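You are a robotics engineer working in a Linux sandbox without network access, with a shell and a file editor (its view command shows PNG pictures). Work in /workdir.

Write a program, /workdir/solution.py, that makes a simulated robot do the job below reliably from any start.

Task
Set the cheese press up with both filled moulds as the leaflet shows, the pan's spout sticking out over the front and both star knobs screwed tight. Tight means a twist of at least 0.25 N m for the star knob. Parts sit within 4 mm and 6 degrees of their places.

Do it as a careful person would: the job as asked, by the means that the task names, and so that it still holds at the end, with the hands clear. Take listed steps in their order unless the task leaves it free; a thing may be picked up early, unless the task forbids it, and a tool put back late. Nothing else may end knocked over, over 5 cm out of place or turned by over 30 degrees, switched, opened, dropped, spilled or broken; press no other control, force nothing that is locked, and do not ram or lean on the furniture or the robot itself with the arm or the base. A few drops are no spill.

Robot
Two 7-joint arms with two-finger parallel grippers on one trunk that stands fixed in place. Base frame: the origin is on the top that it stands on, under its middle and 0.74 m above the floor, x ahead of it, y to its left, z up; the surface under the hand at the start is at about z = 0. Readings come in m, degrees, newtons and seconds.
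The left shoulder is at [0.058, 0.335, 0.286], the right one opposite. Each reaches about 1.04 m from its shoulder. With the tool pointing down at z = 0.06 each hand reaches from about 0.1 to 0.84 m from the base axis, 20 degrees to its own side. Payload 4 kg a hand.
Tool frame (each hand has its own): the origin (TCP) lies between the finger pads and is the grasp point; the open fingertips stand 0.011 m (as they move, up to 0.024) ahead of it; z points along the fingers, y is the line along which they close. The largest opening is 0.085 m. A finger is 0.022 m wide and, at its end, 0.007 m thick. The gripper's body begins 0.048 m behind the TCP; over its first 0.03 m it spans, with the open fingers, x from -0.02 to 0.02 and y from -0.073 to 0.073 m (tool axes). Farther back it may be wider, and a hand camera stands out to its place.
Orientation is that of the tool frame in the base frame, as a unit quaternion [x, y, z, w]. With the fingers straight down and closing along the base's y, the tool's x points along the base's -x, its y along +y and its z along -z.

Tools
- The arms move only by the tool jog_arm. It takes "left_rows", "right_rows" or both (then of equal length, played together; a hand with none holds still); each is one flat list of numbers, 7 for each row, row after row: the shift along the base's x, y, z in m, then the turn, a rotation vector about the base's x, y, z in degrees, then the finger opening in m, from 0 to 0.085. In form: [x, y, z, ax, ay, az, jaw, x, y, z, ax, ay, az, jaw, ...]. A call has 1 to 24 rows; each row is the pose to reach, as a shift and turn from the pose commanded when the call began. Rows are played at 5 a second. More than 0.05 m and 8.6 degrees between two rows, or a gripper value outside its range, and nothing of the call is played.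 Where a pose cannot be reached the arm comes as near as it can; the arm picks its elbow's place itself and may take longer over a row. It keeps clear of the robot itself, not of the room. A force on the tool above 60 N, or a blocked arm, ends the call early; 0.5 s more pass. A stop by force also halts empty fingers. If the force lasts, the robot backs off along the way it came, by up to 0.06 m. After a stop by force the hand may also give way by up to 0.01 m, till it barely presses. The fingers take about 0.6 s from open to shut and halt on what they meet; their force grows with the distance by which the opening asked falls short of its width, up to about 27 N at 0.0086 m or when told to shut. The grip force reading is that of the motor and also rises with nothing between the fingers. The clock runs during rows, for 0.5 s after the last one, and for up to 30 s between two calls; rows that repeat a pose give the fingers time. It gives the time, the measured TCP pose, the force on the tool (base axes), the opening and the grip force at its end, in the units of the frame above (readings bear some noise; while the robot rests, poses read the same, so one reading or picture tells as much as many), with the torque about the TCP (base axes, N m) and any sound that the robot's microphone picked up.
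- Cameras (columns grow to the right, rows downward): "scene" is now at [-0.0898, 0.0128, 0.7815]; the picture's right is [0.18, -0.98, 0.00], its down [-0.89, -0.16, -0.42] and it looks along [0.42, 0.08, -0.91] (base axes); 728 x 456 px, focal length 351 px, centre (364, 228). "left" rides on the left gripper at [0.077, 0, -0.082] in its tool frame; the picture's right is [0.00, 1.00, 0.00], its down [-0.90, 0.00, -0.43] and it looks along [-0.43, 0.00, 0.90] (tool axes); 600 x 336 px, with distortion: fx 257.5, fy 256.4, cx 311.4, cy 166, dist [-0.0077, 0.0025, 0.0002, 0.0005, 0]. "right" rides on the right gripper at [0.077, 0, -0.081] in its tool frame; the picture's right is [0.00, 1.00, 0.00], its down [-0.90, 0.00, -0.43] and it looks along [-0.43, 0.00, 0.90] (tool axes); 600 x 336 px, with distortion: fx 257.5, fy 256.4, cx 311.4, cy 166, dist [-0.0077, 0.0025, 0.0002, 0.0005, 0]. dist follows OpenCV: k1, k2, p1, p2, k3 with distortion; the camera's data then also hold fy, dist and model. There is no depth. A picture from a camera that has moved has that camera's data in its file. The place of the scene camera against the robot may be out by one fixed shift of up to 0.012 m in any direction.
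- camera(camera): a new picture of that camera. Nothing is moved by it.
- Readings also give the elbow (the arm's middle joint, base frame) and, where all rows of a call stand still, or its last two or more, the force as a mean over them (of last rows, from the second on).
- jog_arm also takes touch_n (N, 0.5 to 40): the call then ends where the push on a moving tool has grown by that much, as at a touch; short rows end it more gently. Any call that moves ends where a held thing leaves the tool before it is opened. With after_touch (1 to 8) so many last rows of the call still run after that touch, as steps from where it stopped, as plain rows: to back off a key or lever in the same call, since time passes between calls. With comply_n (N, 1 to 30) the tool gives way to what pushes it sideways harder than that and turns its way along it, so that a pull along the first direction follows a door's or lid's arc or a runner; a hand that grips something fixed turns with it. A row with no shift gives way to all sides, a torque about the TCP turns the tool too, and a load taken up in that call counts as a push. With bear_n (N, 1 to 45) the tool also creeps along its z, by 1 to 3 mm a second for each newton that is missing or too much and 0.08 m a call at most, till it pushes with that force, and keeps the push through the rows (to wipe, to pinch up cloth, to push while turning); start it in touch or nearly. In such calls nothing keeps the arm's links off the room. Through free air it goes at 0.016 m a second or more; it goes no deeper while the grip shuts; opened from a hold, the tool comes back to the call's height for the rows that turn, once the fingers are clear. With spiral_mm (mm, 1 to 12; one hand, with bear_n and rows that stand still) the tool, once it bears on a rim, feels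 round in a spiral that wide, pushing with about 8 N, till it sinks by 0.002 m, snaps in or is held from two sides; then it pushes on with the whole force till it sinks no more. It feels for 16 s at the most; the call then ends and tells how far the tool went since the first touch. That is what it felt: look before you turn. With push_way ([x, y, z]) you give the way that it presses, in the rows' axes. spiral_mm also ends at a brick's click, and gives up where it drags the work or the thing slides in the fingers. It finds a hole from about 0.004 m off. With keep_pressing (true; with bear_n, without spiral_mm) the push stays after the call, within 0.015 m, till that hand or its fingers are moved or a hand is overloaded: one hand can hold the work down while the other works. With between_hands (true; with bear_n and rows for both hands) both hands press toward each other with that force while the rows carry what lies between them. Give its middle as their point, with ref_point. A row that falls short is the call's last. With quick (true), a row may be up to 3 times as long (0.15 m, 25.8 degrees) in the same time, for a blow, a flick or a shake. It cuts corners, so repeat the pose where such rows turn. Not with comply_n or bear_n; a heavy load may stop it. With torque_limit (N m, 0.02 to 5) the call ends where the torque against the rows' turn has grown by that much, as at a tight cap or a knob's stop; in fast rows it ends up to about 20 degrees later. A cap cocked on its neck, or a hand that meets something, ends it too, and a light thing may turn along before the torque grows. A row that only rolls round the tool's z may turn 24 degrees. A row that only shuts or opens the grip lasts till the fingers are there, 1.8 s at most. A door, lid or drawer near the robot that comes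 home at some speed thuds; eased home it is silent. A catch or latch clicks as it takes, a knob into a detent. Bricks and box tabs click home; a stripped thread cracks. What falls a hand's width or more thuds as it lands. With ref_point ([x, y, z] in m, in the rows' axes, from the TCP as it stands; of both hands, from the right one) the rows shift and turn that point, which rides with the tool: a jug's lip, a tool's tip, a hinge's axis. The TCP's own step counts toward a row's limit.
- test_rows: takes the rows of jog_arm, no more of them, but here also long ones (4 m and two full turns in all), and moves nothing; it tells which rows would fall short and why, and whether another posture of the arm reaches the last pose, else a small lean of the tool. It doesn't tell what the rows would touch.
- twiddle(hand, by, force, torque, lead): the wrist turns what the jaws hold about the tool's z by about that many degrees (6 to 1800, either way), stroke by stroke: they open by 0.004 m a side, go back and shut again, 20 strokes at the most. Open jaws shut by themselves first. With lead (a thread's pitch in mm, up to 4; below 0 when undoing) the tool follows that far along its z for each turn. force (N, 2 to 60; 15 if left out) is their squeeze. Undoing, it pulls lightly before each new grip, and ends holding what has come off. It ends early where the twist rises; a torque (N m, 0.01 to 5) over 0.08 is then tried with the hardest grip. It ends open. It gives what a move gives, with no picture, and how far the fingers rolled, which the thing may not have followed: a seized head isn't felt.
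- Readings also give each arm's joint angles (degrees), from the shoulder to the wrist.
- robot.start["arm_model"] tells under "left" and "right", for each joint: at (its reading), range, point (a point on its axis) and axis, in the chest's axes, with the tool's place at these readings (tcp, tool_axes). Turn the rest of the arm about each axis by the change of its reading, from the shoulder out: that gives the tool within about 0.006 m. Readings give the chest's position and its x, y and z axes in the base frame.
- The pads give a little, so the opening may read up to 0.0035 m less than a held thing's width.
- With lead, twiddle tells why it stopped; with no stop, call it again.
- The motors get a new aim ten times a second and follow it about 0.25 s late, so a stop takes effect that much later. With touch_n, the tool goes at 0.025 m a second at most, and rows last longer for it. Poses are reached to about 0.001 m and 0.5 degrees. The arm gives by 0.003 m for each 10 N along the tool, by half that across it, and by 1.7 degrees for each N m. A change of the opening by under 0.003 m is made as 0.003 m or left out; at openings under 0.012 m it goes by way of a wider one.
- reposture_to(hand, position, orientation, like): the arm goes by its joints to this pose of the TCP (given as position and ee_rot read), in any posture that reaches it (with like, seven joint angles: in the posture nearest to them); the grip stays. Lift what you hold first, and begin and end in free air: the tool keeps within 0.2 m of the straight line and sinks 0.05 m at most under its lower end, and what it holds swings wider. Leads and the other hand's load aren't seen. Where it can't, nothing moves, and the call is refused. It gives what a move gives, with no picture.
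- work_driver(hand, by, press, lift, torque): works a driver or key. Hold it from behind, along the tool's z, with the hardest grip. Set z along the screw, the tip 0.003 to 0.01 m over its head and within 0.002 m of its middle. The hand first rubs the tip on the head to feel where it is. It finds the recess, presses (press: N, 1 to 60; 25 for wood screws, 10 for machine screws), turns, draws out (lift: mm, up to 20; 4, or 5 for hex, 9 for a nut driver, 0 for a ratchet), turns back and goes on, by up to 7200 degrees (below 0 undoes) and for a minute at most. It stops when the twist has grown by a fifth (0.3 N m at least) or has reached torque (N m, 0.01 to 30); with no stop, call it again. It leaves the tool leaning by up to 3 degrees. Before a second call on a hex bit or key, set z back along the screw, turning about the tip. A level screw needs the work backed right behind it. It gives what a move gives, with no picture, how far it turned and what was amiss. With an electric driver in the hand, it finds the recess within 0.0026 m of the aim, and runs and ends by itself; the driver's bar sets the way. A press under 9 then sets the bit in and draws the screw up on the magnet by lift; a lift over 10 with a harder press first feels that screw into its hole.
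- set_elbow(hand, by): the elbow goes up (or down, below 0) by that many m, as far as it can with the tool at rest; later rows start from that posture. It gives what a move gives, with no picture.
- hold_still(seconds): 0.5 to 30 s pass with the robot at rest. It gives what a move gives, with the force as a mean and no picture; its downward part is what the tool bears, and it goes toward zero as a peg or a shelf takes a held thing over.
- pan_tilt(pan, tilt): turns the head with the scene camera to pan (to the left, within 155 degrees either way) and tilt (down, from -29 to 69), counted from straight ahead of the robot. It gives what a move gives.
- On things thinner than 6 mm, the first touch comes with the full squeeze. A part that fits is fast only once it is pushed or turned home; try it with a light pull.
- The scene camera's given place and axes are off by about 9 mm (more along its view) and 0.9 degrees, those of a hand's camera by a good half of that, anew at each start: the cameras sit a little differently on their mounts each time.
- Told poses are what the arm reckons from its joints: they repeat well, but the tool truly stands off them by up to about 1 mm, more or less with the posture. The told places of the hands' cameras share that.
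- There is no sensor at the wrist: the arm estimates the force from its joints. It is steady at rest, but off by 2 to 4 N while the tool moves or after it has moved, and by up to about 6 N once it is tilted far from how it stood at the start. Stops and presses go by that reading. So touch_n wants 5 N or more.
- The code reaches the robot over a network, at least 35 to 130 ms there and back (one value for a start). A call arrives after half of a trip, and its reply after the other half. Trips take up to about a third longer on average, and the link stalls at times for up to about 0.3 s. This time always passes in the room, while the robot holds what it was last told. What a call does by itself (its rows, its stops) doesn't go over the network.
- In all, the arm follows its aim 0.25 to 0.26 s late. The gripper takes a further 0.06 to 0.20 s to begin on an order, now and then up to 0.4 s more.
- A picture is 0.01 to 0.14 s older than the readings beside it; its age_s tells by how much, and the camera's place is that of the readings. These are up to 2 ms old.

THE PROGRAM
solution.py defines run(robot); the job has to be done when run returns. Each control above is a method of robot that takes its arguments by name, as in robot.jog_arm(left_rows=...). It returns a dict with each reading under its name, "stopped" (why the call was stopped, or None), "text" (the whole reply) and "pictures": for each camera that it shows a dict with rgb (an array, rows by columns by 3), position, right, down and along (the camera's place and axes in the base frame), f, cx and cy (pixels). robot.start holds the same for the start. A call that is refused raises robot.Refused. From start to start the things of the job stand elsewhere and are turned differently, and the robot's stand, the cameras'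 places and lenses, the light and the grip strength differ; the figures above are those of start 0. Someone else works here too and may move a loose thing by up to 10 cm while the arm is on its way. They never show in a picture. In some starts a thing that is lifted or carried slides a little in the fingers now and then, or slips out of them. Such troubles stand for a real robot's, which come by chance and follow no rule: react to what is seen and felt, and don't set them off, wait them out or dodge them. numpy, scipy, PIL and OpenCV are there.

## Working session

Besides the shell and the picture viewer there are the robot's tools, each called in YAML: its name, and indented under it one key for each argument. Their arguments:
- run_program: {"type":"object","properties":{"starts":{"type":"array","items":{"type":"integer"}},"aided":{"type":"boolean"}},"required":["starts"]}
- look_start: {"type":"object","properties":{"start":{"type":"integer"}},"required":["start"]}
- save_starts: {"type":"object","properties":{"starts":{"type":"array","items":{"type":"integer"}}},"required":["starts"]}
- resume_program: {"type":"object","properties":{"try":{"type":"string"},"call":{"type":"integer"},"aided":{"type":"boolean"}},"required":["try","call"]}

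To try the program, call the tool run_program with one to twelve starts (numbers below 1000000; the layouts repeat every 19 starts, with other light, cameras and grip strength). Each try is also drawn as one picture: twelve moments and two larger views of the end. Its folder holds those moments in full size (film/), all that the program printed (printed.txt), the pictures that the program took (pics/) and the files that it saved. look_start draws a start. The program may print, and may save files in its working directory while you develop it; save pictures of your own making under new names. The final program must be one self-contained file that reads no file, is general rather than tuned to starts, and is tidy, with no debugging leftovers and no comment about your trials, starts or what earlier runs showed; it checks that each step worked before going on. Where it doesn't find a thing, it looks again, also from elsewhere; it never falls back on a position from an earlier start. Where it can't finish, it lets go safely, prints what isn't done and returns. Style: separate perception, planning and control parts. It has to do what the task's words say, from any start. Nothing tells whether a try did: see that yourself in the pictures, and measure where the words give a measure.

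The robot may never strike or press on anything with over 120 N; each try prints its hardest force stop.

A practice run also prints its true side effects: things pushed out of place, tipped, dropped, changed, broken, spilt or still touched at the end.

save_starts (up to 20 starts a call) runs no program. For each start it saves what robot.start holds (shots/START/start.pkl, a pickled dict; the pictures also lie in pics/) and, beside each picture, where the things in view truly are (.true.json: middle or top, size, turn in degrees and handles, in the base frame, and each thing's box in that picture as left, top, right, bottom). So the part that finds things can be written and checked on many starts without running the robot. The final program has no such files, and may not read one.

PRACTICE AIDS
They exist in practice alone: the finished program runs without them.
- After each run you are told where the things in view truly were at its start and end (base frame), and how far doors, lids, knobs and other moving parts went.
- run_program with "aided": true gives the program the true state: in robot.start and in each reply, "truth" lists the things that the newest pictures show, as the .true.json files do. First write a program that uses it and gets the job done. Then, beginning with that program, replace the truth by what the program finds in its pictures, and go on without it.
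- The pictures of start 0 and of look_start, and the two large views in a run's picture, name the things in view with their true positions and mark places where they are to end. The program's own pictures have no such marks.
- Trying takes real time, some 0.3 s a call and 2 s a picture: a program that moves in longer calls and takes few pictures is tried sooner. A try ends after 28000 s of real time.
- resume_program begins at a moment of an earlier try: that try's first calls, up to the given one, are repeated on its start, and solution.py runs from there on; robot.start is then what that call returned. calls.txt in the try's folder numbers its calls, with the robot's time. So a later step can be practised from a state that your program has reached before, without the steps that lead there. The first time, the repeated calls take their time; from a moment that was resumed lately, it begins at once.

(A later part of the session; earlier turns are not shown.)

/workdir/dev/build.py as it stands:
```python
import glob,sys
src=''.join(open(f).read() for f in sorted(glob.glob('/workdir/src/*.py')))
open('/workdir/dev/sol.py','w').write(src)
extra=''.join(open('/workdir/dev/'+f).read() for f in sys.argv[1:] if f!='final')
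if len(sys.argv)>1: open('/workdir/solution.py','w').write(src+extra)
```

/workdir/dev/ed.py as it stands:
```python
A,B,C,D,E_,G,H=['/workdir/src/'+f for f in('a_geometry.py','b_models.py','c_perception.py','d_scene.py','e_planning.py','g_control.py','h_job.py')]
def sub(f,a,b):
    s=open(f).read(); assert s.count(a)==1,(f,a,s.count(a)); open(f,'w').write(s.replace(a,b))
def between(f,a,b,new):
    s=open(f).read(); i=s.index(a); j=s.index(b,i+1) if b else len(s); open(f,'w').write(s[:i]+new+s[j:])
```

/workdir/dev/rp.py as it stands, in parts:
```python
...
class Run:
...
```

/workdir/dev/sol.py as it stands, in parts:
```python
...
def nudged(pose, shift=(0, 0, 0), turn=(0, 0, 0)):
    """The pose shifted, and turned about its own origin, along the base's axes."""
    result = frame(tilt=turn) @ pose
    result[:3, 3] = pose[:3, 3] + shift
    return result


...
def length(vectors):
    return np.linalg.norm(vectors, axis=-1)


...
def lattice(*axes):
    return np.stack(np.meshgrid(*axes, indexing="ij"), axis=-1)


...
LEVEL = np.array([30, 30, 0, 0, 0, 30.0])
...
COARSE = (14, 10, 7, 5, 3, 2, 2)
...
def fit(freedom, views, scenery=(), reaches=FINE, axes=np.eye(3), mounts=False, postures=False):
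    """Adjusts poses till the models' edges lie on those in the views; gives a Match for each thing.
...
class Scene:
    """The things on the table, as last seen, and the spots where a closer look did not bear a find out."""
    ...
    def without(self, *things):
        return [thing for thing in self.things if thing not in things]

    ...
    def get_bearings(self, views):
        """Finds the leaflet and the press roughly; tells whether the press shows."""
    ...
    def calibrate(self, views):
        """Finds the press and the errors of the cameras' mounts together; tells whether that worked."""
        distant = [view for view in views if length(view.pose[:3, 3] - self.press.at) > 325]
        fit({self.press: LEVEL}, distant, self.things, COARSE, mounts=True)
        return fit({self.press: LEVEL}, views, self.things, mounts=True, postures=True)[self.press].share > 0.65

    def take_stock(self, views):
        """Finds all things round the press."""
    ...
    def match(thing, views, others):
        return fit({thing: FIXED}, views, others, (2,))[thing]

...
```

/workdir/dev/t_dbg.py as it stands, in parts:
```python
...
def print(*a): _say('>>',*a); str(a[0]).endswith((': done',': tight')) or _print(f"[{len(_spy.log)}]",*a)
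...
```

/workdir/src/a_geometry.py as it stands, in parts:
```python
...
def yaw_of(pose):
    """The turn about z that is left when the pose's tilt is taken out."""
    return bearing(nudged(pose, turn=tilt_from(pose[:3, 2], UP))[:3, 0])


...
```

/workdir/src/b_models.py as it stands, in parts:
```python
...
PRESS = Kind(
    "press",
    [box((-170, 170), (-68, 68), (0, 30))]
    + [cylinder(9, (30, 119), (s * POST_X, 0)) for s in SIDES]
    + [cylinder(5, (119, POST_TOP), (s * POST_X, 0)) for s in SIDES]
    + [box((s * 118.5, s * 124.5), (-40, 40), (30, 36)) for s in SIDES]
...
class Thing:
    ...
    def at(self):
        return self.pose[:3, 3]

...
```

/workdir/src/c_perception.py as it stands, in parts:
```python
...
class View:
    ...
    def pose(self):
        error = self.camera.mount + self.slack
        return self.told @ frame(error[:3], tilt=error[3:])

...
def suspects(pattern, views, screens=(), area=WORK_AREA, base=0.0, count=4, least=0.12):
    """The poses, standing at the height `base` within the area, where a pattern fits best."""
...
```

run_program:
  starts: [122,123,124,125,126,127,128,129,130,131,132,133]
  aided: false

```text
start 122: the program ran to its end; ended at 1368 s after 722 calls; force stops 0; side effects: none; picture: runs/028_start122/film.png
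truly, at the start (base frame, m): whey pan middle [0.194, 0.14, 0.011], turned -64.0 degrees; draining grid middle [0.48, 0.179, 0.015], turned -65.0 degrees; filled cheese mould middle [0.18, -0.39, 0.031], turned -135.0 degrees; wooden follower middle [0.445, -0.421, 0.02], turned 104.0 degrees; thick washer middle [0.21, -0.204, 0.003], turned 17.0 degrees; filled cheese mould middle [0.305, -0.498, 0.031], turned -95.0 degrees; wooden follower middle [0.416, -0.526, 0.02], turned 12.0 degrees; thick washer middle [0.409, -0.255, 0.003], turned -8.0 degrees; press beam middle [0.642, 0.179, 0.011], turned -100.0 degrees; star knob middle [0.491, -0.232, 0.022], turned -85.0 degrees; star knob middle [0.514, -0.3, 0.022], turned -90.0 degrees; leaflet middle [0.683, -0.302, 0.133], turned -86.0 degrees
truly, at the end (base frame, m): whey pan middle [0.301, -0.15, 0.041], turned -90.0 degrees; draining grid middle [0.316, -0.15, 0.049], turned -90.0 degrees; filled cheese mould middle [0.316, -0.207, 0.071], turned -122.0 degrees; wooden follower middle [0.316, -0.095, 0.098], turned 164.0 degrees; thick washer middle [0.316, -0.01, 0.144], turned 49.0 degrees; filled cheese mould middle [0.316, -0.095, 0.071], turned -19.0 degrees; wooden follower middle [0.316, -0.206, 0.098], turned 72.0 degrees; thick washer middle [0.315, -0.29, 0.144], turned -52.0 degrees; press beam middle [0.315, -0.15, 0.13], turned -90.0 degrees; star knob middle [0.314, -0.292, 0.16], turned -29.0 degrees; star knob middle [0.316, -0.011, 0.16], turned 37.0 degrees
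[139] draining grid: it is not where it was
[396] beam: the beam slipped out of the left hand
recheck [(1.0, True), (1.0, True)]
[723] The press is set up.
cpu 121 calls 723

start 123: the program ran to its end; ended at 1198 s after 672 calls; force stops 0; side effects: none; picture: runs/028_start123/film.png
truly, at the start (base frame, m): whey pan middle [0.232, 0.564, 0.011], turned -90.0 degrees; draining grid middle [0.41, 0.543, 0.015], turned -97.0 degrees; filled cheese mould middle [0.113, -0.007, 0.031], turned -106.0 degrees; wooden follower middle [0.243, -0.067, 0.02], turned 157.0 degrees; thick washer middle [0.394, 0.269, 0.003], turned 143.0 degrees; filled cheese mould middle [0.12, -0.131, 0.031], turned -162.0 degrees; wooden follower middle [0.364, -0.06, 0.02], turned 175.0 degrees; thick washer middle [0.356, 0.076, 0.003], turned -47.0 degrees; press beam middle [0.547, 0.53, 0.011], turned 98.0 degrees; star knob middle [0.45, 0.115, 0.022], turned -89.0 degrees; star knob middle [0.452, 0.039, 0.022], turned 85.0 degrees; leaflet middle [0.626, 0.111, 0.133], turned -96.0 degrees
truly, at the end (base frame, m): whey pan middle [0.252, 0.199, 0.041], turned -90.0 degrees; draining grid middle [0.267, 0.2, 0.049], turned -90.0 degrees; filled cheese mould middle [0.267, 0.256, 0.071], turned -107.0 degrees; wooden follower middle [0.266, 0.144, 0.098], turned -173.0 degrees; filled cheese mould middle [0.267, 0.144, 0.071], turned -179.0 degrees; wooden follower middle [0.266, 0.255, 0.098], turned -155.0 degrees; thick washer middle [0.266, 0.34, 0.144], turned 12.0 degrees; press beam middle [0.266, 0.2, 0.13], turned 90.0 degrees; star knob middle [0.263, 0.059, 0.16], turned -61.0 degrees; star knob middle [0.264, 0.342, 0.16],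 turned -158.0 degrees
[178] cheese mould: it is not where it was
recheck [(1.0, True), (0.0, True)]
[673] The press is set up.
cpu 110 calls 673

start 124: the program ran to its end; ended at 1237 s after 665 calls; force stops 0; side effects: none; picture: runs/028_start124/film.png
truly, at the start (base frame, m): whey pan middle [0.16, 0.077, 0.011], turned -97.0 degrees; draining grid middle [0.377, 0.178, 0.015], turned -73.0 degrees; filled cheese mould middle [0.231, -0.402, 0.031], turned -70.0 degrees; wooden follower middle [0.404, -0.386, 0.02], turned 94.0 degrees; thick washer middle [0.433, -0.259, 0.011], turned -141.0 degrees; filled cheese mould middle [0.317, -0.582, 0.031], turned 25.0 degrees; wooden follower middle [0.523, -0.452, 0.02], turned -177.0 degrees; thick washer middle [0.466, -0.088, 0.003], turned 47.0 degrees; press beam middle [0.587, 0.136, 0.011], turned -99.0 degrees; star knob middle [0.528, -0.231, 0.022], turned -87.0 degrees; star knob middle [0.514, -0.3, 0.022], turned -90.0 degrees; leaflet middle [0.683, -0.287, 0.133], turned -91.0 degrees
truly, at the end (base frame, m): whey pan middle [0.301, -0.149, 0.041], turned -90.0 degrees; draining grid middle [0.316, -0.15, 0.049], turned -90.0 degrees; filled cheese mould middle [0.316, -0.206, 0.071], turned -3.0 degrees; wooden follower middle [0.316, -0.094, 0.098], turned 139.0 degrees; thick washer middle [0.316, -0.29, 0.144], turned -142.0 degrees; filled cheese mould middle [0.315, -0.094, 0.071], turned 117.0 degrees; wooden follower middle [0.316, -0.206, 0.098], turned -131.0 degrees; thick washer middle [0.316, -0.01, 0.144], turned 62.0 degrees; press beam middle [0.315, -0.15, 0.13], turned -90.0 degrees; star knob middle [0.316, -0.011, 0.16], turned 45.0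 degrees; star knob middle [0.314, -0.292, 0.16], turned -30.0 degrees
[221] cheese mould: it is not where it was
recheck [(1.0, True), (0.0, True)]
[666] The press is set up.
cpu 115 calls 666

start 125: the program ran to its end; ended at 1265 s after 690 calls; force stops 0; side effects: none; picture: runs/028_start125/film.png
truly, at the start (base frame, m): whey pan middle [0.243, 0.39, 0.011], turned -85.0 degrees; draining grid middle [0.409, 0.361, 0.015], turned -100.0 degrees; filled cheese mould middle [0.275, -0.219, 0.031], turned -85.0 degrees; wooden follower middle [0.47, -0.274, 0.02], turned 3.0 degrees; thick washer middle [0.551, -0.184, 0.003], turned -158.0 degrees; filled cheese mould middle [0.187, -0.354, 0.031], turned -74.0 degrees; wooden follower middle [0.376, -0.334, 0.02], turned 91.0 degrees; thick washer middle [0.12, -0.138, 0.003], turned 15.0 degrees; press beam middle [0.551, 0.384, 0.011], turned 90.0 degrees; star knob middle [0.475, -0.036, 0.022], turned -91.0 degrees; star knob middle [0.514, -0.1, 0.022], turned -90.0 degrees; leaflet middle [0.69, -0.046, 0.133], turned -92.0 degrees
truly, at the end (base frame, m): whey pan middle [0.3, 0.049, 0.041], turned -90.0 degrees; draining grid middle [0.315, 0.05, 0.049], turned -90.0 degrees; filled cheese mould middle [0.316, 0.106, 0.071], turned -57.0 degrees; wooden follower middle [0.315, 0.106, 0.098], turned 51.0 degrees; thick washer middle [0.315, 0.19, 0.144], turned -115.0 degrees; filled cheese mould middle [0.316, -0.005, 0.071], turned -47.0 degrees; wooden follower middle [0.315, -0.005, 0.098], turned 135.0 degrees; press beam middle [0.316, 0.049, 0.13], turned 90.0 degrees; star knob middle [0.315, -0.092, 0.16], turned -2.0 degrees; star knob middle [0.315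, 0.188, 0.16], turned -14.0 degrees
[266] follower: it is not where it was
recheck [(1.0, True), (20.0, True)]
[691] The press is set up.
cpu 119 calls 691

start 126: the program ran to its end; ended at 799 s after 473 calls; force stops 0; side effects: none; picture: runs/028_start126/film.png
truly, at the start (base frame, m): whey pan middle [0.298, 0.486, 0.011], turned -78.0 degrees; draining grid middle [0.469, 0.419, 0.015], turned 87.0 degrees; filled cheese mould middle [0.382, -0.079, 0.031], turned -72.0 degrees; wooden follower middle [0.347, -0.337, 0.02], turned -23.0 degrees; thick washer middle [0.114, 0.129, 0.003], turned 91.0 degrees; filled cheese mould middle [0.152, -0.162, 0.031], turned -99.0 degrees; wooden follower middle [0.519, -0.239, 0.02], turned 134.0 degrees; thick washer middle [0.425, 0.061, 0.01], turned 21.0 degrees; press beam middle [0.584, 0.486, 0.011], turned 94.0 degrees; star knob middle [0.519, 0.039, 0.022], turned -168.0 degrees; star knob middle [0.506, -0.106, 0.014], turned 18.0 degrees; leaflet middle [0.677, 0.054, 0.133], turned -90.0 degrees
truly, at the end (base frame, m): whey pan middle [0.316, 0.183, 0.103], turned -77.0 degrees; draining grid middle [0.469, 0.419, 0.015], turned 87.0 degrees; filled cheese mould middle [0.382, -0.079, 0.031], turned -72.0 degrees; wooden follower middle [0.347, -0.337, 0.02], turned -23.0 degrees; thick washer middle [0.114, 0.129, 0.003], turned 91.0 degrees; filled cheese mould middle [0.152, -0.162, 0.031], turned -99.0 degrees; wooden follower middle [0.519, -0.239, 0.02], turned 134.0 degrees; thick washer middle [0.425, 0.061, 0.01], turned 21.0 degrees; press beam middle [0.584, 0.486, 0.011], turned 94.0 degrees; star knob middle [0.519, 0.039, 0.022], turned -168.0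 degrees; star knob middle [0.506, -0.106, 0.014], turned 18.0 degrees
[97] whey pan: it has been pushed along
[165] whey pan: it does not sit in the fingers as it should
[217] whey pan: it has been pushed along
[290] whey pan: it does not sit in the fingers as it should
[474] Giving up: a whey pan is nowhere to be seen
recheck []
[474] Not done: whey pan, draining grid, cheese mould, cheese mould, follower, follower, beam, washer, washer, star knob, star knob, tightening a knob, tightening a knob
cpu 309 calls 474

start 127: the program ran to its end; ended at 1182 s after 636 calls; force stops 0; side effects: none; picture: runs/028_start127/film.png
truly, at the start (base frame, m): whey pan middle [0.303, 0.275, 0.011], turned -98.0 degrees; draining grid middle [0.531, 0.342, 0.015], turned -117.0 degrees; filled cheese mould middle [0.252, -0.294, 0.031], turned 149.0 degrees; wooden follower middle [0.389, -0.309, 0.02], turned -53.0 degrees; thick washer middle [0.181, -0.029, 0.003], turned -156.0 degrees; filled cheese mould middle [0.242, -0.453, 0.031], turned -97.0 degrees; wooden follower middle [0.435, -0.454, 0.02], turned 153.0 degrees; thick washer middle [0.521, -0.013, 0.003], turned -37.0 degrees; press beam middle [0.586, 0.127, 0.011], turned -178.0 degrees; star knob middle [0.488, -0.155, 0.022], turned -89.0 degrees; star knob middle [0.522, -0.275, 0.014], turned -87.0 degrees; leaflet middle [0.675, -0.221, 0.133], turned -95.0 degrees
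truly, at the end (base frame, m): whey pan middle [0.301, -0.049, 0.041], turned -90.0 degrees; draining grid middle [0.316, -0.05, 0.049], turned -90.0 degrees; filled cheese mould middle [0.317, 0.006, 0.071], turned 165.0 degrees; wooden follower middle [0.316, 0.007, 0.098], turned -8.0 degrees; filled cheese mould middle [0.316, -0.105, 0.071], turned -18.0 degrees; wooden follower middle [0.315, -0.106, 0.098], turned -147.0 degrees; press beam middle [0.315, -0.05, 0.13], turned 90.0 degrees; star knob middle [0.315, -0.192, 0.16], turned -12.0 degrees; star knob middle [0.315, 0.088, 0.16], turned 13.0 degrees
recheck [(1.0, True), (7.0, True)]
[637] The press is set up.
cpu 108 calls 637

start 128: the program ran to its end; ended at 1415 s after 914 calls; force stops 0; side effects: none; picture: runs/028_start128/film.png
truly, at the start (base frame, m): whey pan middle [0.196, 0.548, 0.011], turned -109.0 degrees; draining grid middle [0.459, 0.647, 0.015], turned 158.0 degrees; filled cheese mould middle [0.152, 0.099, 0.031], turned -112.0 degrees; wooden follower middle [0.323, -0.053, 0.02], turned -59.0 degrees; thick washer middle [0.433, 0.356, 0.003], turned -168.0 degrees; filled cheese mould middle [0.167, -0.041, 0.031], turned -83.0 degrees; wooden follower middle [0.495, -0.168, 0.02], turned 21.0 degrees; thick washer middle [0.477, -0.059, 0.003], turned 37.0 degrees; press beam middle [0.559, 0.463, 0.011], turned -2.0 degrees; star knob middle [0.48, 0.16, 0.022], turned -83.0 degrees; star knob middle [0.425, 0.013, 0.014], turned -89.0 degrees; leaflet middle [0.671, 0.114, 0.133], turned -93.0 degrees
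truly, at the end (base frame, m): whey pan middle [0.302, 0.249, 0.041], turned -90.0 degrees; draining grid middle [0.321, -0.281, 0.015], turned 90.0 degrees; filled cheese mould middle [0.152, 0.099, 0.031], turned -112.0 degrees; wooden follower middle [0.323, -0.053, 0.02], turned -59.0 degrees; thick washer middle [0.433, 0.356, 0.003], turned -168.0 degrees; filled cheese mould middle [0.167, -0.041, 0.031], turned -83.0 degrees; wooden follower middle [0.495, -0.168, 0.02], turned 21.0 degrees; thick washer middle [0.477, -0.059, 0.003], turned 37.0 degrees; press beam middle [0.559, 0.463, 0.011], turned -2.0 degrees; star knob middle [0.48, 0.16, 0.022], turned -83.0 degrees; star knob middle [0.425, 0.013, 0.014], turned -89.0 degrees
[97] whey pan: it has been pushed along
[246] draining grid: it does not go in
[344] draining grid: it does not go in
[439] draining grid: it does not go in
[534] draining grid: it does not go in
[625] draining grid: it does not go in
[720] draining grid: it does not go in
[811] draining grid: it does not go in
[906] draining grid: it does not go in
[906] Giving up: the draining grid was tried too often
recheck []
[915] Not done: draining grid, cheese mould, cheese mould, follower, follower, beam, washer, washer, star knob, star knob, tightening a knob, tightening a knob
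cpu 229 calls 915

start 129: the program ran to its end; ended at 1209 s after 657 calls; force stops 0; side effects: none; picture: runs/028_start129/film.png
truly, at the start (base frame, m): whey pan middle [0.243, 0.419, 0.011], turned -66.0 degrees; draining grid middle [0.456, 0.339, 0.015], turned -91.0 degrees; filled cheese mould middle [0.316, -0.163, 0.031], turned -3.0 degrees; wooden follower middle [0.47, -0.265, 0.02], turned -171.0 degrees; thick washer middle [0.634, 0.185, 0.003], turned 177.0 degrees; filled cheese mould middle [0.255, -0.351, 0.031], turned -71.0 degrees; wooden follower middle [0.438, -0.413, 0.02], turned -145.0 degrees; thick washer middle [0.513, 0.117, 0.003], turned -143.0 degrees; press beam middle [0.556, 0.352, 0.011], turned -90.0 degrees; star knob middle [0.494, -0.02, 0.022], turned -90.0 degrees; star knob middle [0.484, -0.092, 0.022], turned 120.0 degrees; leaflet middle [0.67, -0.095, 0.133], turned -89.0 degrees
truly, at the end (base frame, m): whey pan middle [0.301, 0.05, 0.041], turned -89.0 degrees; draining grid middle [0.316, 0.05, 0.049], turned -90.0 degrees; filled cheese mould middle [0.316, 0.105, 0.071], turned 26.0 degrees; wooden follower middle [0.316, 0.106, 0.098], turned -126.0 degrees; filled cheese mould middle [0.316, -0.006, 0.071], turned -15.0 degrees; wooden follower middle [0.316, -0.005, 0.098], turned -86.0 degrees; press beam middle [0.315, 0.05, 0.13], turned -90.0 degrees; star knob middle [0.315, 0.188, 0.16], turned 1.0 degrees; star knob middle [0.314, -0.089, 0.16], turned -141.0 degrees
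recheck [(2.0, True), (1.0, True)]
[658] The press is set up.
cpu 114 calls 658

start 130: the program ran to its end; ended at 1364 s after 797 calls; force stops 0; side effects: none; picture: runs/028_start130/film.png
truly, at the start (base frame, m): whey pan middle [0.186, 0.546, 0.011], turned -125.0 degrees; draining grid middle [0.404, 0.607, 0.015], turned -92.0 degrees; filled cheese mould middle [0.153, 0.07, 0.031], turned 166.0 degrees; wooden follower middle [0.345, -0.02, 0.02], turned -25.0 degrees; thick washer middle [0.468, 0.366, 0.003], turned -13.0 degrees; filled cheese mould middle [0.176, -0.127, 0.031], turned -77.0 degrees; wooden follower middle [0.517, -0.085, 0.02], turned 107.0 degrees; thick washer middle [0.435, 0.303, 0.003], turned -173.0 degrees; press beam middle [0.601, 0.618, 0.011], turned 107.0 degrees; star knob middle [0.508, 0.164, 0.022], turned -168.0 degrees; star knob middle [0.514, 0.1, 0.022], turned -90.0 degrees; leaflet middle [0.68, 0.113, 0.133], turned -90.0 degrees
truly, at the end (base frame, m): whey pan middle [0.302, 0.25, 0.041], turned -90.0 degrees; draining grid middle [0.317, 0.25, 0.049], turned -90.0 degrees; filled cheese mould middle [0.318, 0.306, 0.071], turned -136.0 degrees; wooden follower middle [0.317, 0.305, 0.098], turned 20.0 degrees; filled cheese mould middle [0.317, 0.194, 0.071], turned -76.0 degrees; wooden follower middle [0.316, 0.194, 0.098], turned 120.0 degrees; press beam middle [0.314, 0.251, 0.13], turned 90.0 degrees; star knob middle [0.313, 0.389, 0.16], turned -69.0 degrees; star knob middle [0.316, 0.108, 0.16], turned 18.0 degrees
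[95] whey pan: it is not where it was
[136] whey pan: the left arm was stopped: stopped in row 13 (left hand): the arm was blocked (hand on something outside); the commanded pose is now the measured one
[286] cheese mould: it does not sit in its place
[364] cheese mould: the cheese mould slipped out of the right hand
recheck [(1.0, True), (1.0, True)]
[798] The press is set up.
cpu 142 calls 798

start 131: the program ran to its end; ended at 1605 s after 1039 calls; force stops 0; side effects: none; picture: runs/028_start131/film.png
truly, at the start (base frame, m): whey pan middle [0.298, 0.383, 0.011], turned -96.0 degrees; draining grid middle [0.573, 0.381, 0.015], turned -169.0 degrees; filled cheese mould middle [0.306, -0.198, 0.031], turned 61.0 degrees; wooden follower middle [0.428, -0.225, 0.02], turned -8.0 degrees; thick washer middle [0.551, -0.217, 0.003], turned -141.0 degrees; filled cheese mould middle [0.331, -0.376, 0.031], turned -107.0 degrees; wooden follower middle [0.464, -0.407, 0.02], turned 180.0 degrees; thick washer middle [0.2, -0.142, 0.003], turned 38.0 degrees; press beam middle [0.565, 0.198, 0.011], turned -3.0 degrees; star knob middle [0.484, -0.013, 0.022], turned 25.0 degrees; star knob middle [0.523, -0.085, 0.022], turned -91.0 degrees
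truly, at the end (base frame, m): whey pan middle [0.343, 0.083, 0.046], turned 57.0 degrees; draining grid middle [0.573, 0.381, 0.015], turned -169.0 degrees; filled cheese mould middle [0.306, -0.198, 0.031], turned 61.0 degrees; wooden follower middle [0.428, -0.225, 0.02], turned -8.0 degrees; thick washer middle [0.551, -0.217, 0.003], turned -141.0 degrees; filled cheese mould middle [0.331, -0.376, 0.031], turned -107.0 degrees; wooden follower middle [0.464, -0.407, 0.02], turned 180.0 degrees; thick washer middle [0.2, -0.142, 0.003], turned 38.0 degrees; press beam middle [0.565, 0.198, 0.011], turned -3.0 degrees; star knob middle [0.489, -0.014, 0.022], turned 19.0 degrees; star knob middle [0.523, -0.085, 0.022], turned -91.0 degrees
[170] whey pan: jog_arm was refused: row 1 steps farther than a row can; nothing moved
[187] whey pan: it is not where it was
[373] whey pan: it has been moved
[408] whey pan: it does not sit in the fingers as it should
[611] whey pan: the whey pan slipped out of the left hand
[796] whey pan: it is not where it was
[925] whey pan: it was drawn out to be taken anew
[1038] whey pan: it is not where it was
[1038] Giving up: the whey pan was tried too often
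recheck []
[1040] Not done: whey pan, draining grid, cheese mould, cheese mould, follower, follower, beam, washer, washer, star knob, star knob, tightening a knob, tightening a knob
cpu 545 calls 1040

start 132: the program ran to its end; ended at 1225 s after 648 calls; force stops 0; side effects: none; picture: runs/028_start132/film.png
truly, at the start (base frame, m): whey pan middle [0.246, 0.381, 0.011], turned -109.0 degrees; draining grid middle [0.46, 0.272, 0.015], turned 80.0 degrees; filled cheese mould middle [0.347, -0.198, 0.031], turned -81.0 degrees; wooden follower middle [0.163, 0.019, 0.02], turned 149.0 degrees; thick washer middle [0.201, -0.073, 0.003], turned -64.0 degrees; filled cheese mould middle [0.199, -0.299, 0.031], turned -178.0 degrees; wooden follower middle [0.312, -0.365, 0.02], turned -103.0 degrees; thick washer middle [0.46, 0.077, 0.003], turned -113.0 degrees; press beam middle [0.671, 0.356, 0.011], turned -106.0 degrees; star knob middle [0.512, -0.046, 0.022], turned -121.0 degrees; star knob middle [0.492, -0.134, 0.022], turned -74.0 degrees; leaflet middle [0.675, -0.109, 0.133], turned -88.0 degrees
truly, at the end (base frame, m): whey pan middle [0.301, 0.049, 0.041], turned -90.0 degrees; draining grid middle [0.316, 0.049, 0.049], turned 90.0 degrees; filled cheese mould middle [0.316, 0.105, 0.071], turned -37.0 degrees; wooden follower middle [0.315, 0.106, 0.098], turned 179.0 degrees; filled cheese mould middle [0.316, -0.006, 0.071], turned -149.0 degrees; wooden follower middle [0.315, -0.006, 0.098], turned -44.0 degrees; press beam middle [0.315, 0.05, 0.13], turned -90.0 degrees; star knob middle [0.314, 0.188, 0.16], turned -33.0 degrees; star knob middle [0.315, -0.092, 0.16], turned -4.0 degrees
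recheck [(1.0, True), (1.0, True)]
[649] The press is set up.
cpu 113 calls 649

start 133: the program ran to its end; ended at 1177 s after 643 calls; force stops 0; side effects: none; picture: runs/028_start133/film.png
truly, at the start (base frame, m): whey pan middle [0.25, 0.357, 0.011], turned -96.0 degrees; draining grid middle [0.419, 0.244, 0.015], turned -91.0 degrees; filled cheese mould middle [0.102, -0.147, 0.031], turned -96.0 degrees; wooden follower middle [0.47, -0.324, 0.02], turned -178.0 degrees; thick washer middle [0.47, 0.037, 0.003], turned -53.0 degrees; filled cheese mould middle [0.181, -0.385, 0.031], turned -87.0 degrees; wooden follower middle [0.291, -0.261, 0.02], turned -79.0 degrees; thick washer middle [0.396, 0.064, 0.003], turned 69.0 degrees; press beam middle [0.597, 0.243, 0.011], turned 105.0 degrees; star knob middle [0.464, -0.07, 0.022], turned -90.0 degrees; star knob middle [0.434, -0.14, 0.022], turned -85.0 degrees; leaflet middle [0.636, -0.192, 0.133], turned -87.0 degrees
truly, at the end (base frame, m): whey pan middle [0.25, 0.0, 0.041], turned -90.0 degrees; draining grid middle [0.266, 0.0, 0.049], turned -90.0 degrees; filled cheese mould middle [0.267, 0.057, 0.071], turned -66.0 degrees; wooden follower middle [0.266, -0.056, 0.098], turned -118.0 degrees; filled cheese mould middle [0.267, -0.056, 0.071], turned -74.0 degrees; wooden follower middle [0.267, 0.056, 0.098], turned -34.0 degrees; press beam middle [0.265, -0.001, 0.13], turned 90.0 degrees; star knob middle [0.265, 0.138, 0.16], turned -11.0 degrees; star knob middle [0.265, -0.142, 0.16], turned -9.0 degrees
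recheck [(0.0, True), (1.0, True)]
[644] The press is set up.
cpu 111 calls 644
```

```bash
cd /workdir/runs; for s in 126 128 131; do echo "== $s"; grep -n "pan\|\*\|held" 028_start$s/trace.txt | cut -d: -f2- | sed 's/the commanded pose.*\x27\]/]/' | cut -c1-170 | head -$([ $s = 131 ] && echo 16 || echo 19); done
```

```text
== 126
[82]  find whey pan (312.4,489.8,0.0) y-78.2 t0.0
[82] plan whey pan (312.4,489.5,0.0) y-78.3 t0.0 left lean 0 to (315.5,195.2,30.0) y-90.0 t0.0 open 24 cost 0.35 t 106.6
[90]  confirm whey pan True (312.1,487.2,0.0) y-78.3 t0.0 ['0.92/101'] 
[95]  confirm whey pan True (312.1,487.3,0.0) y-78.3 t0.0 ['0.88/73'] 
[97] >> whey pan: it has been pushed along
[115]  find whey pan None
[131]  find whey pan (312.4,488.7,0.0) y-78.3 t0.0
[131] plan whey pan (312.4,488.7,0.0) y-78.3 t0.0 left lean 0 to (315.5,195.2,30.0) y-90.0 t0.0 open 24 cost 0.35 t 205.7
[139]  confirm whey pan True (312.5,487.1,0.0) y-78.3 t0.0 ['0.92/101'] 
[144]  confirm whey pan True (312.2,487.3,0.0) y-78.3 t0.0 ['0.90/74'] 
[158]  held False (339.2,180.8,54.6) y-92.2 t4.1 ['0.03/46', '0.18/140']  slack [0. 0. 0.]
[165]  held False (339.2,180.8,54.6) y-92.2 t4.1 ['0.03/46', '0.18/140', '0.04/76']  slack [0. 0. 0.]
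[165] >> whey pan: it does not sit in the fingers as it should
[166]   * jog_arm ['stopped in row 4 (left hand): the force on the tool changed by as much as was asked; ] [396.7 177.7  82.1] [7.5, -2.7, -2.6]
[185]  find whey pan None
[201]  find whey pan (352.8,195.5,34.0) y-109.7 t0.0
[201] plan whey pan (352.8,195.5,34.0) y-109.7 t0.0 right lean 0 to (315.5,195.2,30.0) y-90.0 t0.0 open 24 cost 0.09 t 337.6
[210]  confirm whey pan True (352.1,195.9,34.0) y-109.9 t0.0 ['0.82/105'] 
[215]  confirm whey pan True (352.2,196.0,34.0) y-109.8 t0.0 ['0.64/73'] 
== 128
[82]  find whey pan (208.7,543.4,0.0) y-108.6 t0.0
[82] plan whey pan (209.1,543.9,0.0) y-108.6 t0.0 left lean 12 to (314.8,235.0,30.0) y-90.0 t0.0 open 24 cost 0.55 t 107.2
[90]  confirm whey pan True (209.3,544.1,0.0) y-108.7 t0.0 ['0.78/52'] 
[95]  confirm whey pan True (209.3,543.9,0.0) y-108.6 t0.0 ['0.69/37'] 
[97] >> whey pan: it has been pushed along
[115]  find whey pan (209.4,542.1,0.0) y-108.6 t0.0
[115] plan whey pan (209.4,542.1,0.0) y-108.6 t0.0 left lean 12 to (314.8,235.0,30.0) y-90.0 t0.0 open 24 cost 0.55 t 170.5
[123]  confirm whey pan True (208.4,541.9,0.0) y-108.7 t0.0 ['0.81/51'] 
[128]  confirm whey pan True (208.5,541.6,0.0) y-108.7 t0.0 ['0.71/37'] 
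[142]  held True (315.6,223.3,52.5) y-89.9 t0.7 ['0.41/20', '0.92/139']  slack [ 0.3  0.  -0. ]
[148]  held True (315.2,222.0,52.5) y-90.2 t1.4 ['0.43/21', '0.94/138', '0.67/74']  slack [ 0.3  0.  -0. ]
[163]  confirm whey pan True (316.0,234.7,30.0) y-89.6 t0.0 ['0.50/48', '0.47/75', '0.95/132'] 
[163] >> whey pan: done
[190]  held True (325.6,235.0,68.7) y90.4 t0.2 ['0.88/105', '0.47/102']  slack [0.2 0.4 0.2]
[198]  held True (325.6,234.8,68.7) y90.3 t0.2 ['0.88/105', '0.48/102', '0.79/73']  slack [0.2 0.4 0.2]
[202]   * jog_arm ['stopped in row 4 (left hand): the force on the tool changed by as much as was asked; ] [306.2 234.3  85.5] [-0.2, 0.2, 2.8]
[203]   * jog_arm ['the left tool went since the first touch: [-0.0014, 0.0025, -0.0053]'] [304.4 237.3  80. ] [-0.3, -1.6, 5.8]
[211]  held True (313.3,234.4,67.0) y90.6 t1.1 ['0.87/105', '0.49/102']  slack [0.1 0.6 0.3]
[219]  held True (313.4,234.6,67.0) y90.7 t1.2 ['0.87/105', '0.50/102', '0.23/76']  slack [0.1 0.6 0.3]
== 131
[81]  find whey pan None
[151]  find whey pan (782.5,-543.3,108.0) y-29.1 t50.7
[167]  confirm whey pan True (786.7,-545.5,109.2) y-28.4 t51.2 ['0.67/149', '0.03/69', '0.04/119', '0.05/75', '0.68/149'] 
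[170] >> whey pan: jog_arm was refused: row 1 steps farther than a row can; nothing moved
[187]  confirm whey pan False (786.7,-545.5,109.2) y-28.4 t51.2 ['0.68/149', '0.02/75', '0.03/116', '0.04/67', '0.68/149'] 
[187] >> whey pan: it is not where it was
[204]  find whey pan None
[220]  find whey pan None
[293]  find whey pan None
[365]  find whey pan (316.5,377.5,0.0) y-94.2 t0.0
[365] plan whey pan (316.5,377.5,0.0) y-94.2 t0.0 left lean 0 to (316.3,63.2,30.0) y-88.2 t0.0 open 24 cost 0.51 t 503.6
[373]  confirm whey pan True (309.9,380.5,0.0) y-94.0 t0.0 ['0.90/100'] 
[373] >> whey pan: it has been moved
[374] plan whey pan (309.9,380.5,0.0) y-94.0 t0.0 left lean 0 to (316.3,63.2,30.0) y-88.2 t0.0 open 24 cost 0.56 t 544.1
[381]  confirm whey pan True (310.1,380.7,0.0) y-94.0 t0.0 ['0.91/100'] 
[386]  confirm whey pan True (309.8,381.2,0.0) y-94.2 t0.0 ['0.83/72'] 
```

```bash
cd /workdir/dev; cat > k1.py <<'EOF'
from rp import *
for name in sys.argv[1:]:
    R=Run(name,False); S=Scene(); V=R.survey
    S.get_bearings(V[:1]); p0=S.press.pose.copy(); m0=S.match(S.press,V[:1],S.without(S.press))
    sus=[(p[:2,3].round(),round(yaw_of(p))) for p in suspects(PRESS.pattern,V[:1],S.without(S.press),count=3)]
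    ok=S.calibrate(V)
    print(name,'sus',sus,'rough',p0[:2,3].round(1),round(yaw_of(p0),1),f'{m0.share:.2f}','->',ok,S.press.at.round(1)[:2],round(yaw_of(S.press.pose),1),f'{S.match(S.press,V,S.without(S.press)).share:.2f}')
    print('   ',' '.join(f'{v.name[0]}{m.share:.2f}' for v in V for m in [S.match(S.press,[v],S.without(S.press))] if m.expected>15),{c[0]:k.mount.round(1) for c,k in R.cams.items()})
EOF
python k1.py 028_start126 028_start128 028_start131 028_start127 028_start130; sed -n '/^PRESS = /,/^)/p' ../src/b_models.py; python rp.py 028_start126 2 0.9 $(python -c "
from rp import *
R=Run('028_start126',False);print(R.pics[1])") ; cp ../v/a.png ../v/b.png
```

```text
028_start126 sus [(array([324., 184.]), 88), (array([420.,  72.]), 176), (array([620., 528.]), 92)] rough [334.2 175. ] -89.6 0.74 -> False [315.8 180.1] -89.9 0.65
    s0.85 l0.58 l0.28 l0.58 l0.59 l0.59 l0.52 l0.74 l0.44 r0.64 r0.69 r0.64 r0.71 r0.56 r0.48 {'s': array([-4.3,  5.1, 11.1, -0.6, -0.1,  0.2]), 'l': array([-2.7, -2.9,  7.7,  0.1, -0.8, -0.7]), 'r': array([  0.7,  -0.6, -11.3,   0.4,  -0.4,  -0.1])}
028_start128 sus [(array([316., 224.]), 88), (array([324., 280.]), 92), (array([412., 112.]), 176)] rough [326.6 222.3] -90.1 0.92 -> True [314.8 234.2] -89.9 0.69
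    s0.92 l0.77 l0.50 l0.61 l0.67 l0.66 l0.67 l0.73 l0.48 r0.63 r0.68 r0.57 r0.63 r0.60 r0.22 {'s': array([-3.9,  1.2, -6.8, -0.2, -0.8, -0.1]), 'l': array([-3.7,  2.7,  3.5,  0.2,  0.1,  0.2]), 'r': array([ 4.6,  1.2,  2.3, -0.3,  0. ,  0.4])}
028_start131 sus [(array([284.,  72.]), 88), (array([388., -32.]), 0), (array([332., -24.]), 176)] rough [287.8  74.1] -89.7 0.72 -> True [316.7  67.2] -87.5 0.67
    s0.86 l0.11 l0.13 l0.48 l0.65 l0.67 l0.63 l0.76 l0.61 r0.42 r0.52 r0.91 r0.93 r0.03 r0.46 r0.83 {'s': array([ 2.6, -5.7, -0.1,  1.2,  0.2, -1.8]), 'l': array([-0.2,  0.9,  5.5, -0.4,  0.5, -2.7]), 'r': array([ 4.6, -6.6,  3.3, -0.8,  0.5, -1.9])}
028_start127 sus [(array([316., -40.]), 92), (array([ 388., -128.]), 160), (array([ 324., -160.]), 92)] rough [322.3 -42. ] -89.9 0.89 -> True [315.1 -50.1] -90.0 0.95
    s0.89 l0.72 l0.91 l0.90 l0.94 l0.86 l0.93 l0.85 r0.83 r0.90 r0.94 r0.93 r0.94 r0.91 r0.81 {'s': array([ 2. ,  0.6, -5.8, -0.3,  0.4,  0. ]), 'l': array([ 2.1, -1.1,  2.7, -0.2, -0.3, -0.1]), 'r': array([ 2.1,  3.2,  1.5, -0.2,  0.1, -0.5])}
028_start130 sus [(array([308., 232.]), 92), (array([308., 128.]), 92), (array([404., 136.]), 176)] rough [317.5 245. ] -89.8 0.87 -> True [315.5 249.9] -90.1 0.92
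    s0.88 l0.86 l0.75 l0.87 l0.87 l0.88 l0.84 l0.89 l0.77 r0.82 r0.96 r0.93 r0.86 r0.85 r0.79 {'s': array([-3. ,  0.7, -6.1,  0.2, -0.2,  0.1]), 'l': array([-2.1,  2.5, -0.6,  0.2,  0.2,  0. ]), 'r': array([-1.3, -4.5, 18.3,  0.1,  0.1, -0.1])}
PRESS = Kind(
    "press",
    [box((-170, 170), (-68, 68), (0, 30))]
    + [cylinder(9, (30, 119), (s * POST_X, 0)) for s in SIDES]
    + [cylinder(5, (119, POST_TOP), (s * POST_X, 0)) for s in SIDES]
    + [box((s * 118.5, s * 124.5), (-40, 40), (30, 36)) for s in SIDES]
    + [box((s * 51, s * 101), (t * 58.5, t * 64.5), (30, 36)) for s in SIDES for t in SIDES],
    [straight_wall(corners(170.1, 68.1), (1.2, 28.6), WARM)],
    slab_pattern("wood", 170, 68, 30, 8, range(0, 180, 4)),
    size=183,
    height=POST_TOP,
)
```

```bash
cd /workdir; sed -n 6,62p src/c_perception.py
```

```text
# How far a pose may be from its first guess: shifts along x, y, z and turns about them.
FIXED = np.zeros(6)
LEVEL = np.array([30, 30, 0, 0, 0, 30.0])
FREE = np.array([30, 30, 15, 25, 25, 30.0])
ON_THREAD = np.array([1, 1, 6, 0, 0, 30.0])
HELD_FAST = np.array([2, 1.0, 0.6, 0.4, 0.6, 1.5])
HELD_LOOSELY = np.array([8, 1.5, 5, 2, 10, 4])
MOUNT_ERROR = np.array([6, 6, 8, 0.7, 0.7, 0.7])
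POSTURE_ERROR = np.array([0.6, 0.6, 0.4, 0.08, 0.08, 0.08])

COARSE = (14, 10, 7, 5, 3, 2, 2)
FINE = (7, 5, 3, 2, 2)
WEAKEST_EDGE = 0.035


@dataclass(eq=False)
class Camera:
    """What is learnt about a camera: the error of its mount, and the colour that the table has in it."""

    mount: np.ndarray = field(default_factory=lambda: np.zeros(6))
    greys: list = field(default_factory=list)


class View:
    """A picture without distortion and colour cast, with the pose it was taken from."""

    def __init__(self, camera, picture, robot_solids):
        self.camera = camera
        self.robot_solids = [solid.grown(2.5) for solid in robot_solids]
        self.slack = np.zeros(6)
        self.told = frame(np.array(picture["position"]) * 1000)
        axes = np.column_stack([picture["right"], picture["down"], picture["along"]])
        self.told[:3, :3] = Rotation.from_matrix(axes).as_matrix()
        self.focal = np.array([picture["f"], picture.get("fy", picture["f"])])
        self.centre = np.array([picture["cx"], picture["cy"]]) - 0.5
        image = np.asarray(picture["rgb"], np.float32)
        self.size = np.array(image.shape[1::-1])
        if "dist" in picture:
            lens = np.array([[self.focal[0], 0, self.centre[0]], [0, self.focal[1], self.centre[1]], [0, 0, 1]])
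            maps = cv2.initUndistortRectifyMap(lens, np.array(picture["dist"]), None, lens, self.size, cv2.CV_32FC1)
            image = cv2.remap(image, *maps, cv2.INTER_CUBIC, borderMode=cv2.BORDER_REPLICATE)
        self.image = np.maximum(cv2.GaussianBlur(image, (0, 0), 0.6), 0)
        self.image /= self._table_colour()

    def _table_colour(self):
        """The table is the commonest dull grey; its hue is pooled over all pictures of the camera."""
        points = lattice(np.arange(80, 720, 8), np.arange(-520, 520, 8), [0.0]).reshape(-1, 3)
        pixels, shown = self.project(points)
        shown[shown] = ~hidden(points[shown], self.pose[:3, 3], self.robot_solids)
        colours = self.image[pixels[shown, 1].astype(int), pixels[shown, 0].astype(int)]
        colours = colours[(np.ptp(colours, axis=1) < 0.25 * colours.max(1)) & (colours.mean(1) > 25)]
        if len(colours) > 100:
            colours = colours[colours.mean(1) < 1.6 * np.percentile(colours.mean(1), 25)]
            self.camera.greys.append(np.median(colours, axis=0))
        greys = np.array(self.camera.greys or [np.full(3, 85.0)])
        hue = np.median(greys / greys.mean(1, keepdims=True), axis=0)
```

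```bash
cd /workdir/dev; python - <<'EOF'
from ed import *
between(D,'''    def calibrate(self, views):''','''    def take_stock(self, views):''','''    def calibrate(self, views):
        """Finds the press and the errors of the cameras' mounts together; tells whether that worked.

        The first view is the head's, which has placed the press roughly and may be out by some centimetres.
        """
        rough, head = self.press.pose, views[0]
        distant = [view for view in views if length(view.pose[:3, 3] - self.press.at) > 325]

        def start_from(shift):
            for view in views:
                view.camera.mount, view.slack = np.zeros(6), np.zeros(6)
            head.camera.mount[:3] = shift @ head.told[:3, :3]
            self.press.pose = nudged(rough, shift)

        def share_from(shift):
            start_from(shift)
            fit({self.press: LEVEL}, distant, self.things, COARSE, mounts=True)
            return fit({self.press: LEVEL}, views, self.things, mounts=True, postures=True)[self.press].share

        shifts = sorted(lattice(range(-40, 41, 20), range(-45, 46, 15), [0]).reshape(-1, 3), key=length)
        shares = []
        for shift in shifts:
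            shares.append(share_from(shift))
            if shares[-1] > 0.9:
                return True
        if share_from(shifts[np.argmax(shares)]) > 0.78:
            return True
        start_from(np.zeros(3))
        return False

''')
EOF
python build.py
cat > k2.py <<'EOF'
from rp import *
import sol
for d in sorted(sum([glob.glob('/workdir/runs/'+p+'*') for p in sys.argv[1:]],[])):
    name=os.path.basename(d); R=Run(name,False); S=Scene(); V=R.survey; t0=time.time()
    S.get_bearings(V[:1]); p0=S.press.at.copy(); n=[]
    f=sol.fit
    def g(*a,**k):
        r=f(*a,**k)
        if k.get('postures'): n.append((round(r[S.press].share,2),round(length(S.press.at[:2]-[265+50*(S.press.at[0]>290),round(S.press.at[1]/50)*50]))))
        return r
    sol.fit=g; ok=S.calibrate(V); sol.fit=f
    print(name[4:],'rough off',(p0-S.press.at)[:2].round(),ok,S.press.at.round(1)[:2],round(yaw_of(S.press.pose),1),len(n),n[-1],'others',sorted(set(n[:-1]))[-3:],f'{time.time()-t0:.0f}s',flush=True)
EOF
(timeout 570 python k2.py 028 017 > /tmp/k2a.txt &  timeout 570 python k2.py 026 027 > /tmp/k2b.txt; wait); cat /tmp/k2a.txt /tmp/k2b.txt | sed 's/np.float64//g' | cut -c1-150
```

```text
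start23 rough off [-16.   4.] True [315.3 -50. ] -90.0 1 ((0.94), 0) others [] 1s
start24 rough off [ 4. -8.] True [315.4 -49.9] -89.9 1 ((0.93), 0) others [] 1s
start25 rough off [-8. -9.] True [315. 250.] -90.0 1 ((0.95), 0) others [] 1s
start26 rough off [-9.  7.] True [314.4  49.7] -90.1 1 ((0.94), 1) others [] 1s
start27 rough off [-11.  20.] True [ 314.6 -150. ] -90.0 1 ((0.94), 0) others [] 1s
start28 rough off [  1. -20.] True [265.  199.9] -90.0 1 ((0.93), 0) others [] 1s
start29 rough off [-7.  0.] True [ 315.2 -151. ] -90.0 1 ((0.94), 1) others [] 1s
start31 rough off [-13.  15.] True [315.2 149.2] -90.0 1 ((0.95), 1) others [] 1s
start122 rough off [10.  4.] True [ 314.6 -150.4] -90.0 2 ((0.9), 1) others [((0.9), 1)] 2s
start123 rough off [1. 9.] True [264.6 199.5] -90.0 1 ((0.92), 1) others [] 1s
start124 rough off [ 1. 14.] True [ 314.3 -150.4] -90.0 1 ((0.93), 1) others [] 1s
start125 rough off [-15.   4.] True [314.6  49.8] -90.0 1 ((0.95), 0) others [] 1s
start126 rough off [19. 25.] True [315.6 150. ] -89.9 2 ((0.9), 1) others [((0.65), 20)] 2s
start127 rough off [7. 8.] True [315.1 -50.1] -90.0 1 ((0.95), 0) others [] 1s
start128 rough off [ 12. -28.] True [314.7 249.9] -89.9 3 ((0.92), 0) others [((0.67), 4), ((0.69), 16)] 2s
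start129 rough off [10. -6.] True [315.4  49.8] -90.1 1 ((0.92), 0) others [] 1s
start130 rough off [ 2. -5.] True [315.5 249.9] -90.1 1 ((0.92), 1) others [] 1s
start131 rough off [-28.  24.] True [315.4  49.9] -90.0 2 ((0.93), 0) others [((0.66), 17)] 2s
start132 rough off [-13.   6.] True [314.6  49.8] -90.0 1 ((0.95), 0) others [] 1s
start133 rough off [-18. -14.] True [265.7  -0.4] -90.1 1 ((0.96), 1) others [] 1s
start100 rough off [ 16. -10.] True [314.5 -50.8] -90.0 1 ((0.93), 1) others [] 1s
start101 rough off [-17.   1.] True [315.  249.2] -90.1 1 ((0.96), 1) others [] 1s
start102 rough off [-22.   2.] True [314.7  49.6] -90.0 1 ((0.94), 0) others [] 1s
start103 rough off [-8. -2.] True [ 314.8 -149.7] -90.0 1 ((0.93), 0) others [] 1s
start104 rough off [-6. 12.] True [264.7 199.9] -90.1 1 ((0.93), 0) others [] 1s
start105 rough off [19. -3.] True [ 315.1 -150.4] -90.0 1 ((0.93), 0) others [] 1s
start106 rough off [-1. -0.] True [314.4  49.6] -90.0 1 ((0.93), 1) others [] 1s
start107 rough off [-12.  -2.] True [314.6 149.2] -90.1 1 ((0.93), 1) others [] 1s
start108 rough off [-11.  -8.] True [313.5 -49.9] -90.0 1 ((0.95), 2) others [] 1s
start109 rough off [ -9. -10.] True [315.  249.7] -90.1 1 ((0.95), 0) others [] 1s
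start110 rough off [-3.  3.] True [315.2  49.4] -90.0 1 ((0.94), 1) others [] 1s
start111 rough off [ 5. -2.] True [315.  249.6] -90.1 1 ((0.91), 0) others [] 1s
start112 rough off [3. 2.] True [315.1  49.8] -90.1 1 ((0.93), 0) others [] 1s
start113 rough off [12.  7.] True [314.2  50.8] -89.9 1 ((0.92), 1) others [] 1s
start114 rough off [21. -1.] True [264.4   0.5] -90.1 1 ((0.9), 1) others [] 1s
start115 rough off [-11.   7.] True [314.9 -50.1] -90.0 1 ((0.93), 0) others [] 1s
start116 rough off [ 0. -1.] True [315.5  50.7] -90.0 1 ((0.93), 1) others [] 1s
start117 rough off [-7. -4.] True [315.1 249.7] -90.1 1 ((0.95), 0) others [] 1s
start118 rough off [26. -1.] True [315.3 -50.3] -90.0 1 ((0.93), 0) others [] 1s
start119 rough off [-13.  -1.] True [315.2 -49.8] -90.0 1 ((0.93), 0) others [] 1s
start120 rough off [-21.  -9.] True [315.7 248.9] -90.1 1 ((0.95), 1) others [] 1s
start121 rough off [14.  9.] True [314.8  49.7] -90.1 1 ((0.92), 0) others [] 1s
```

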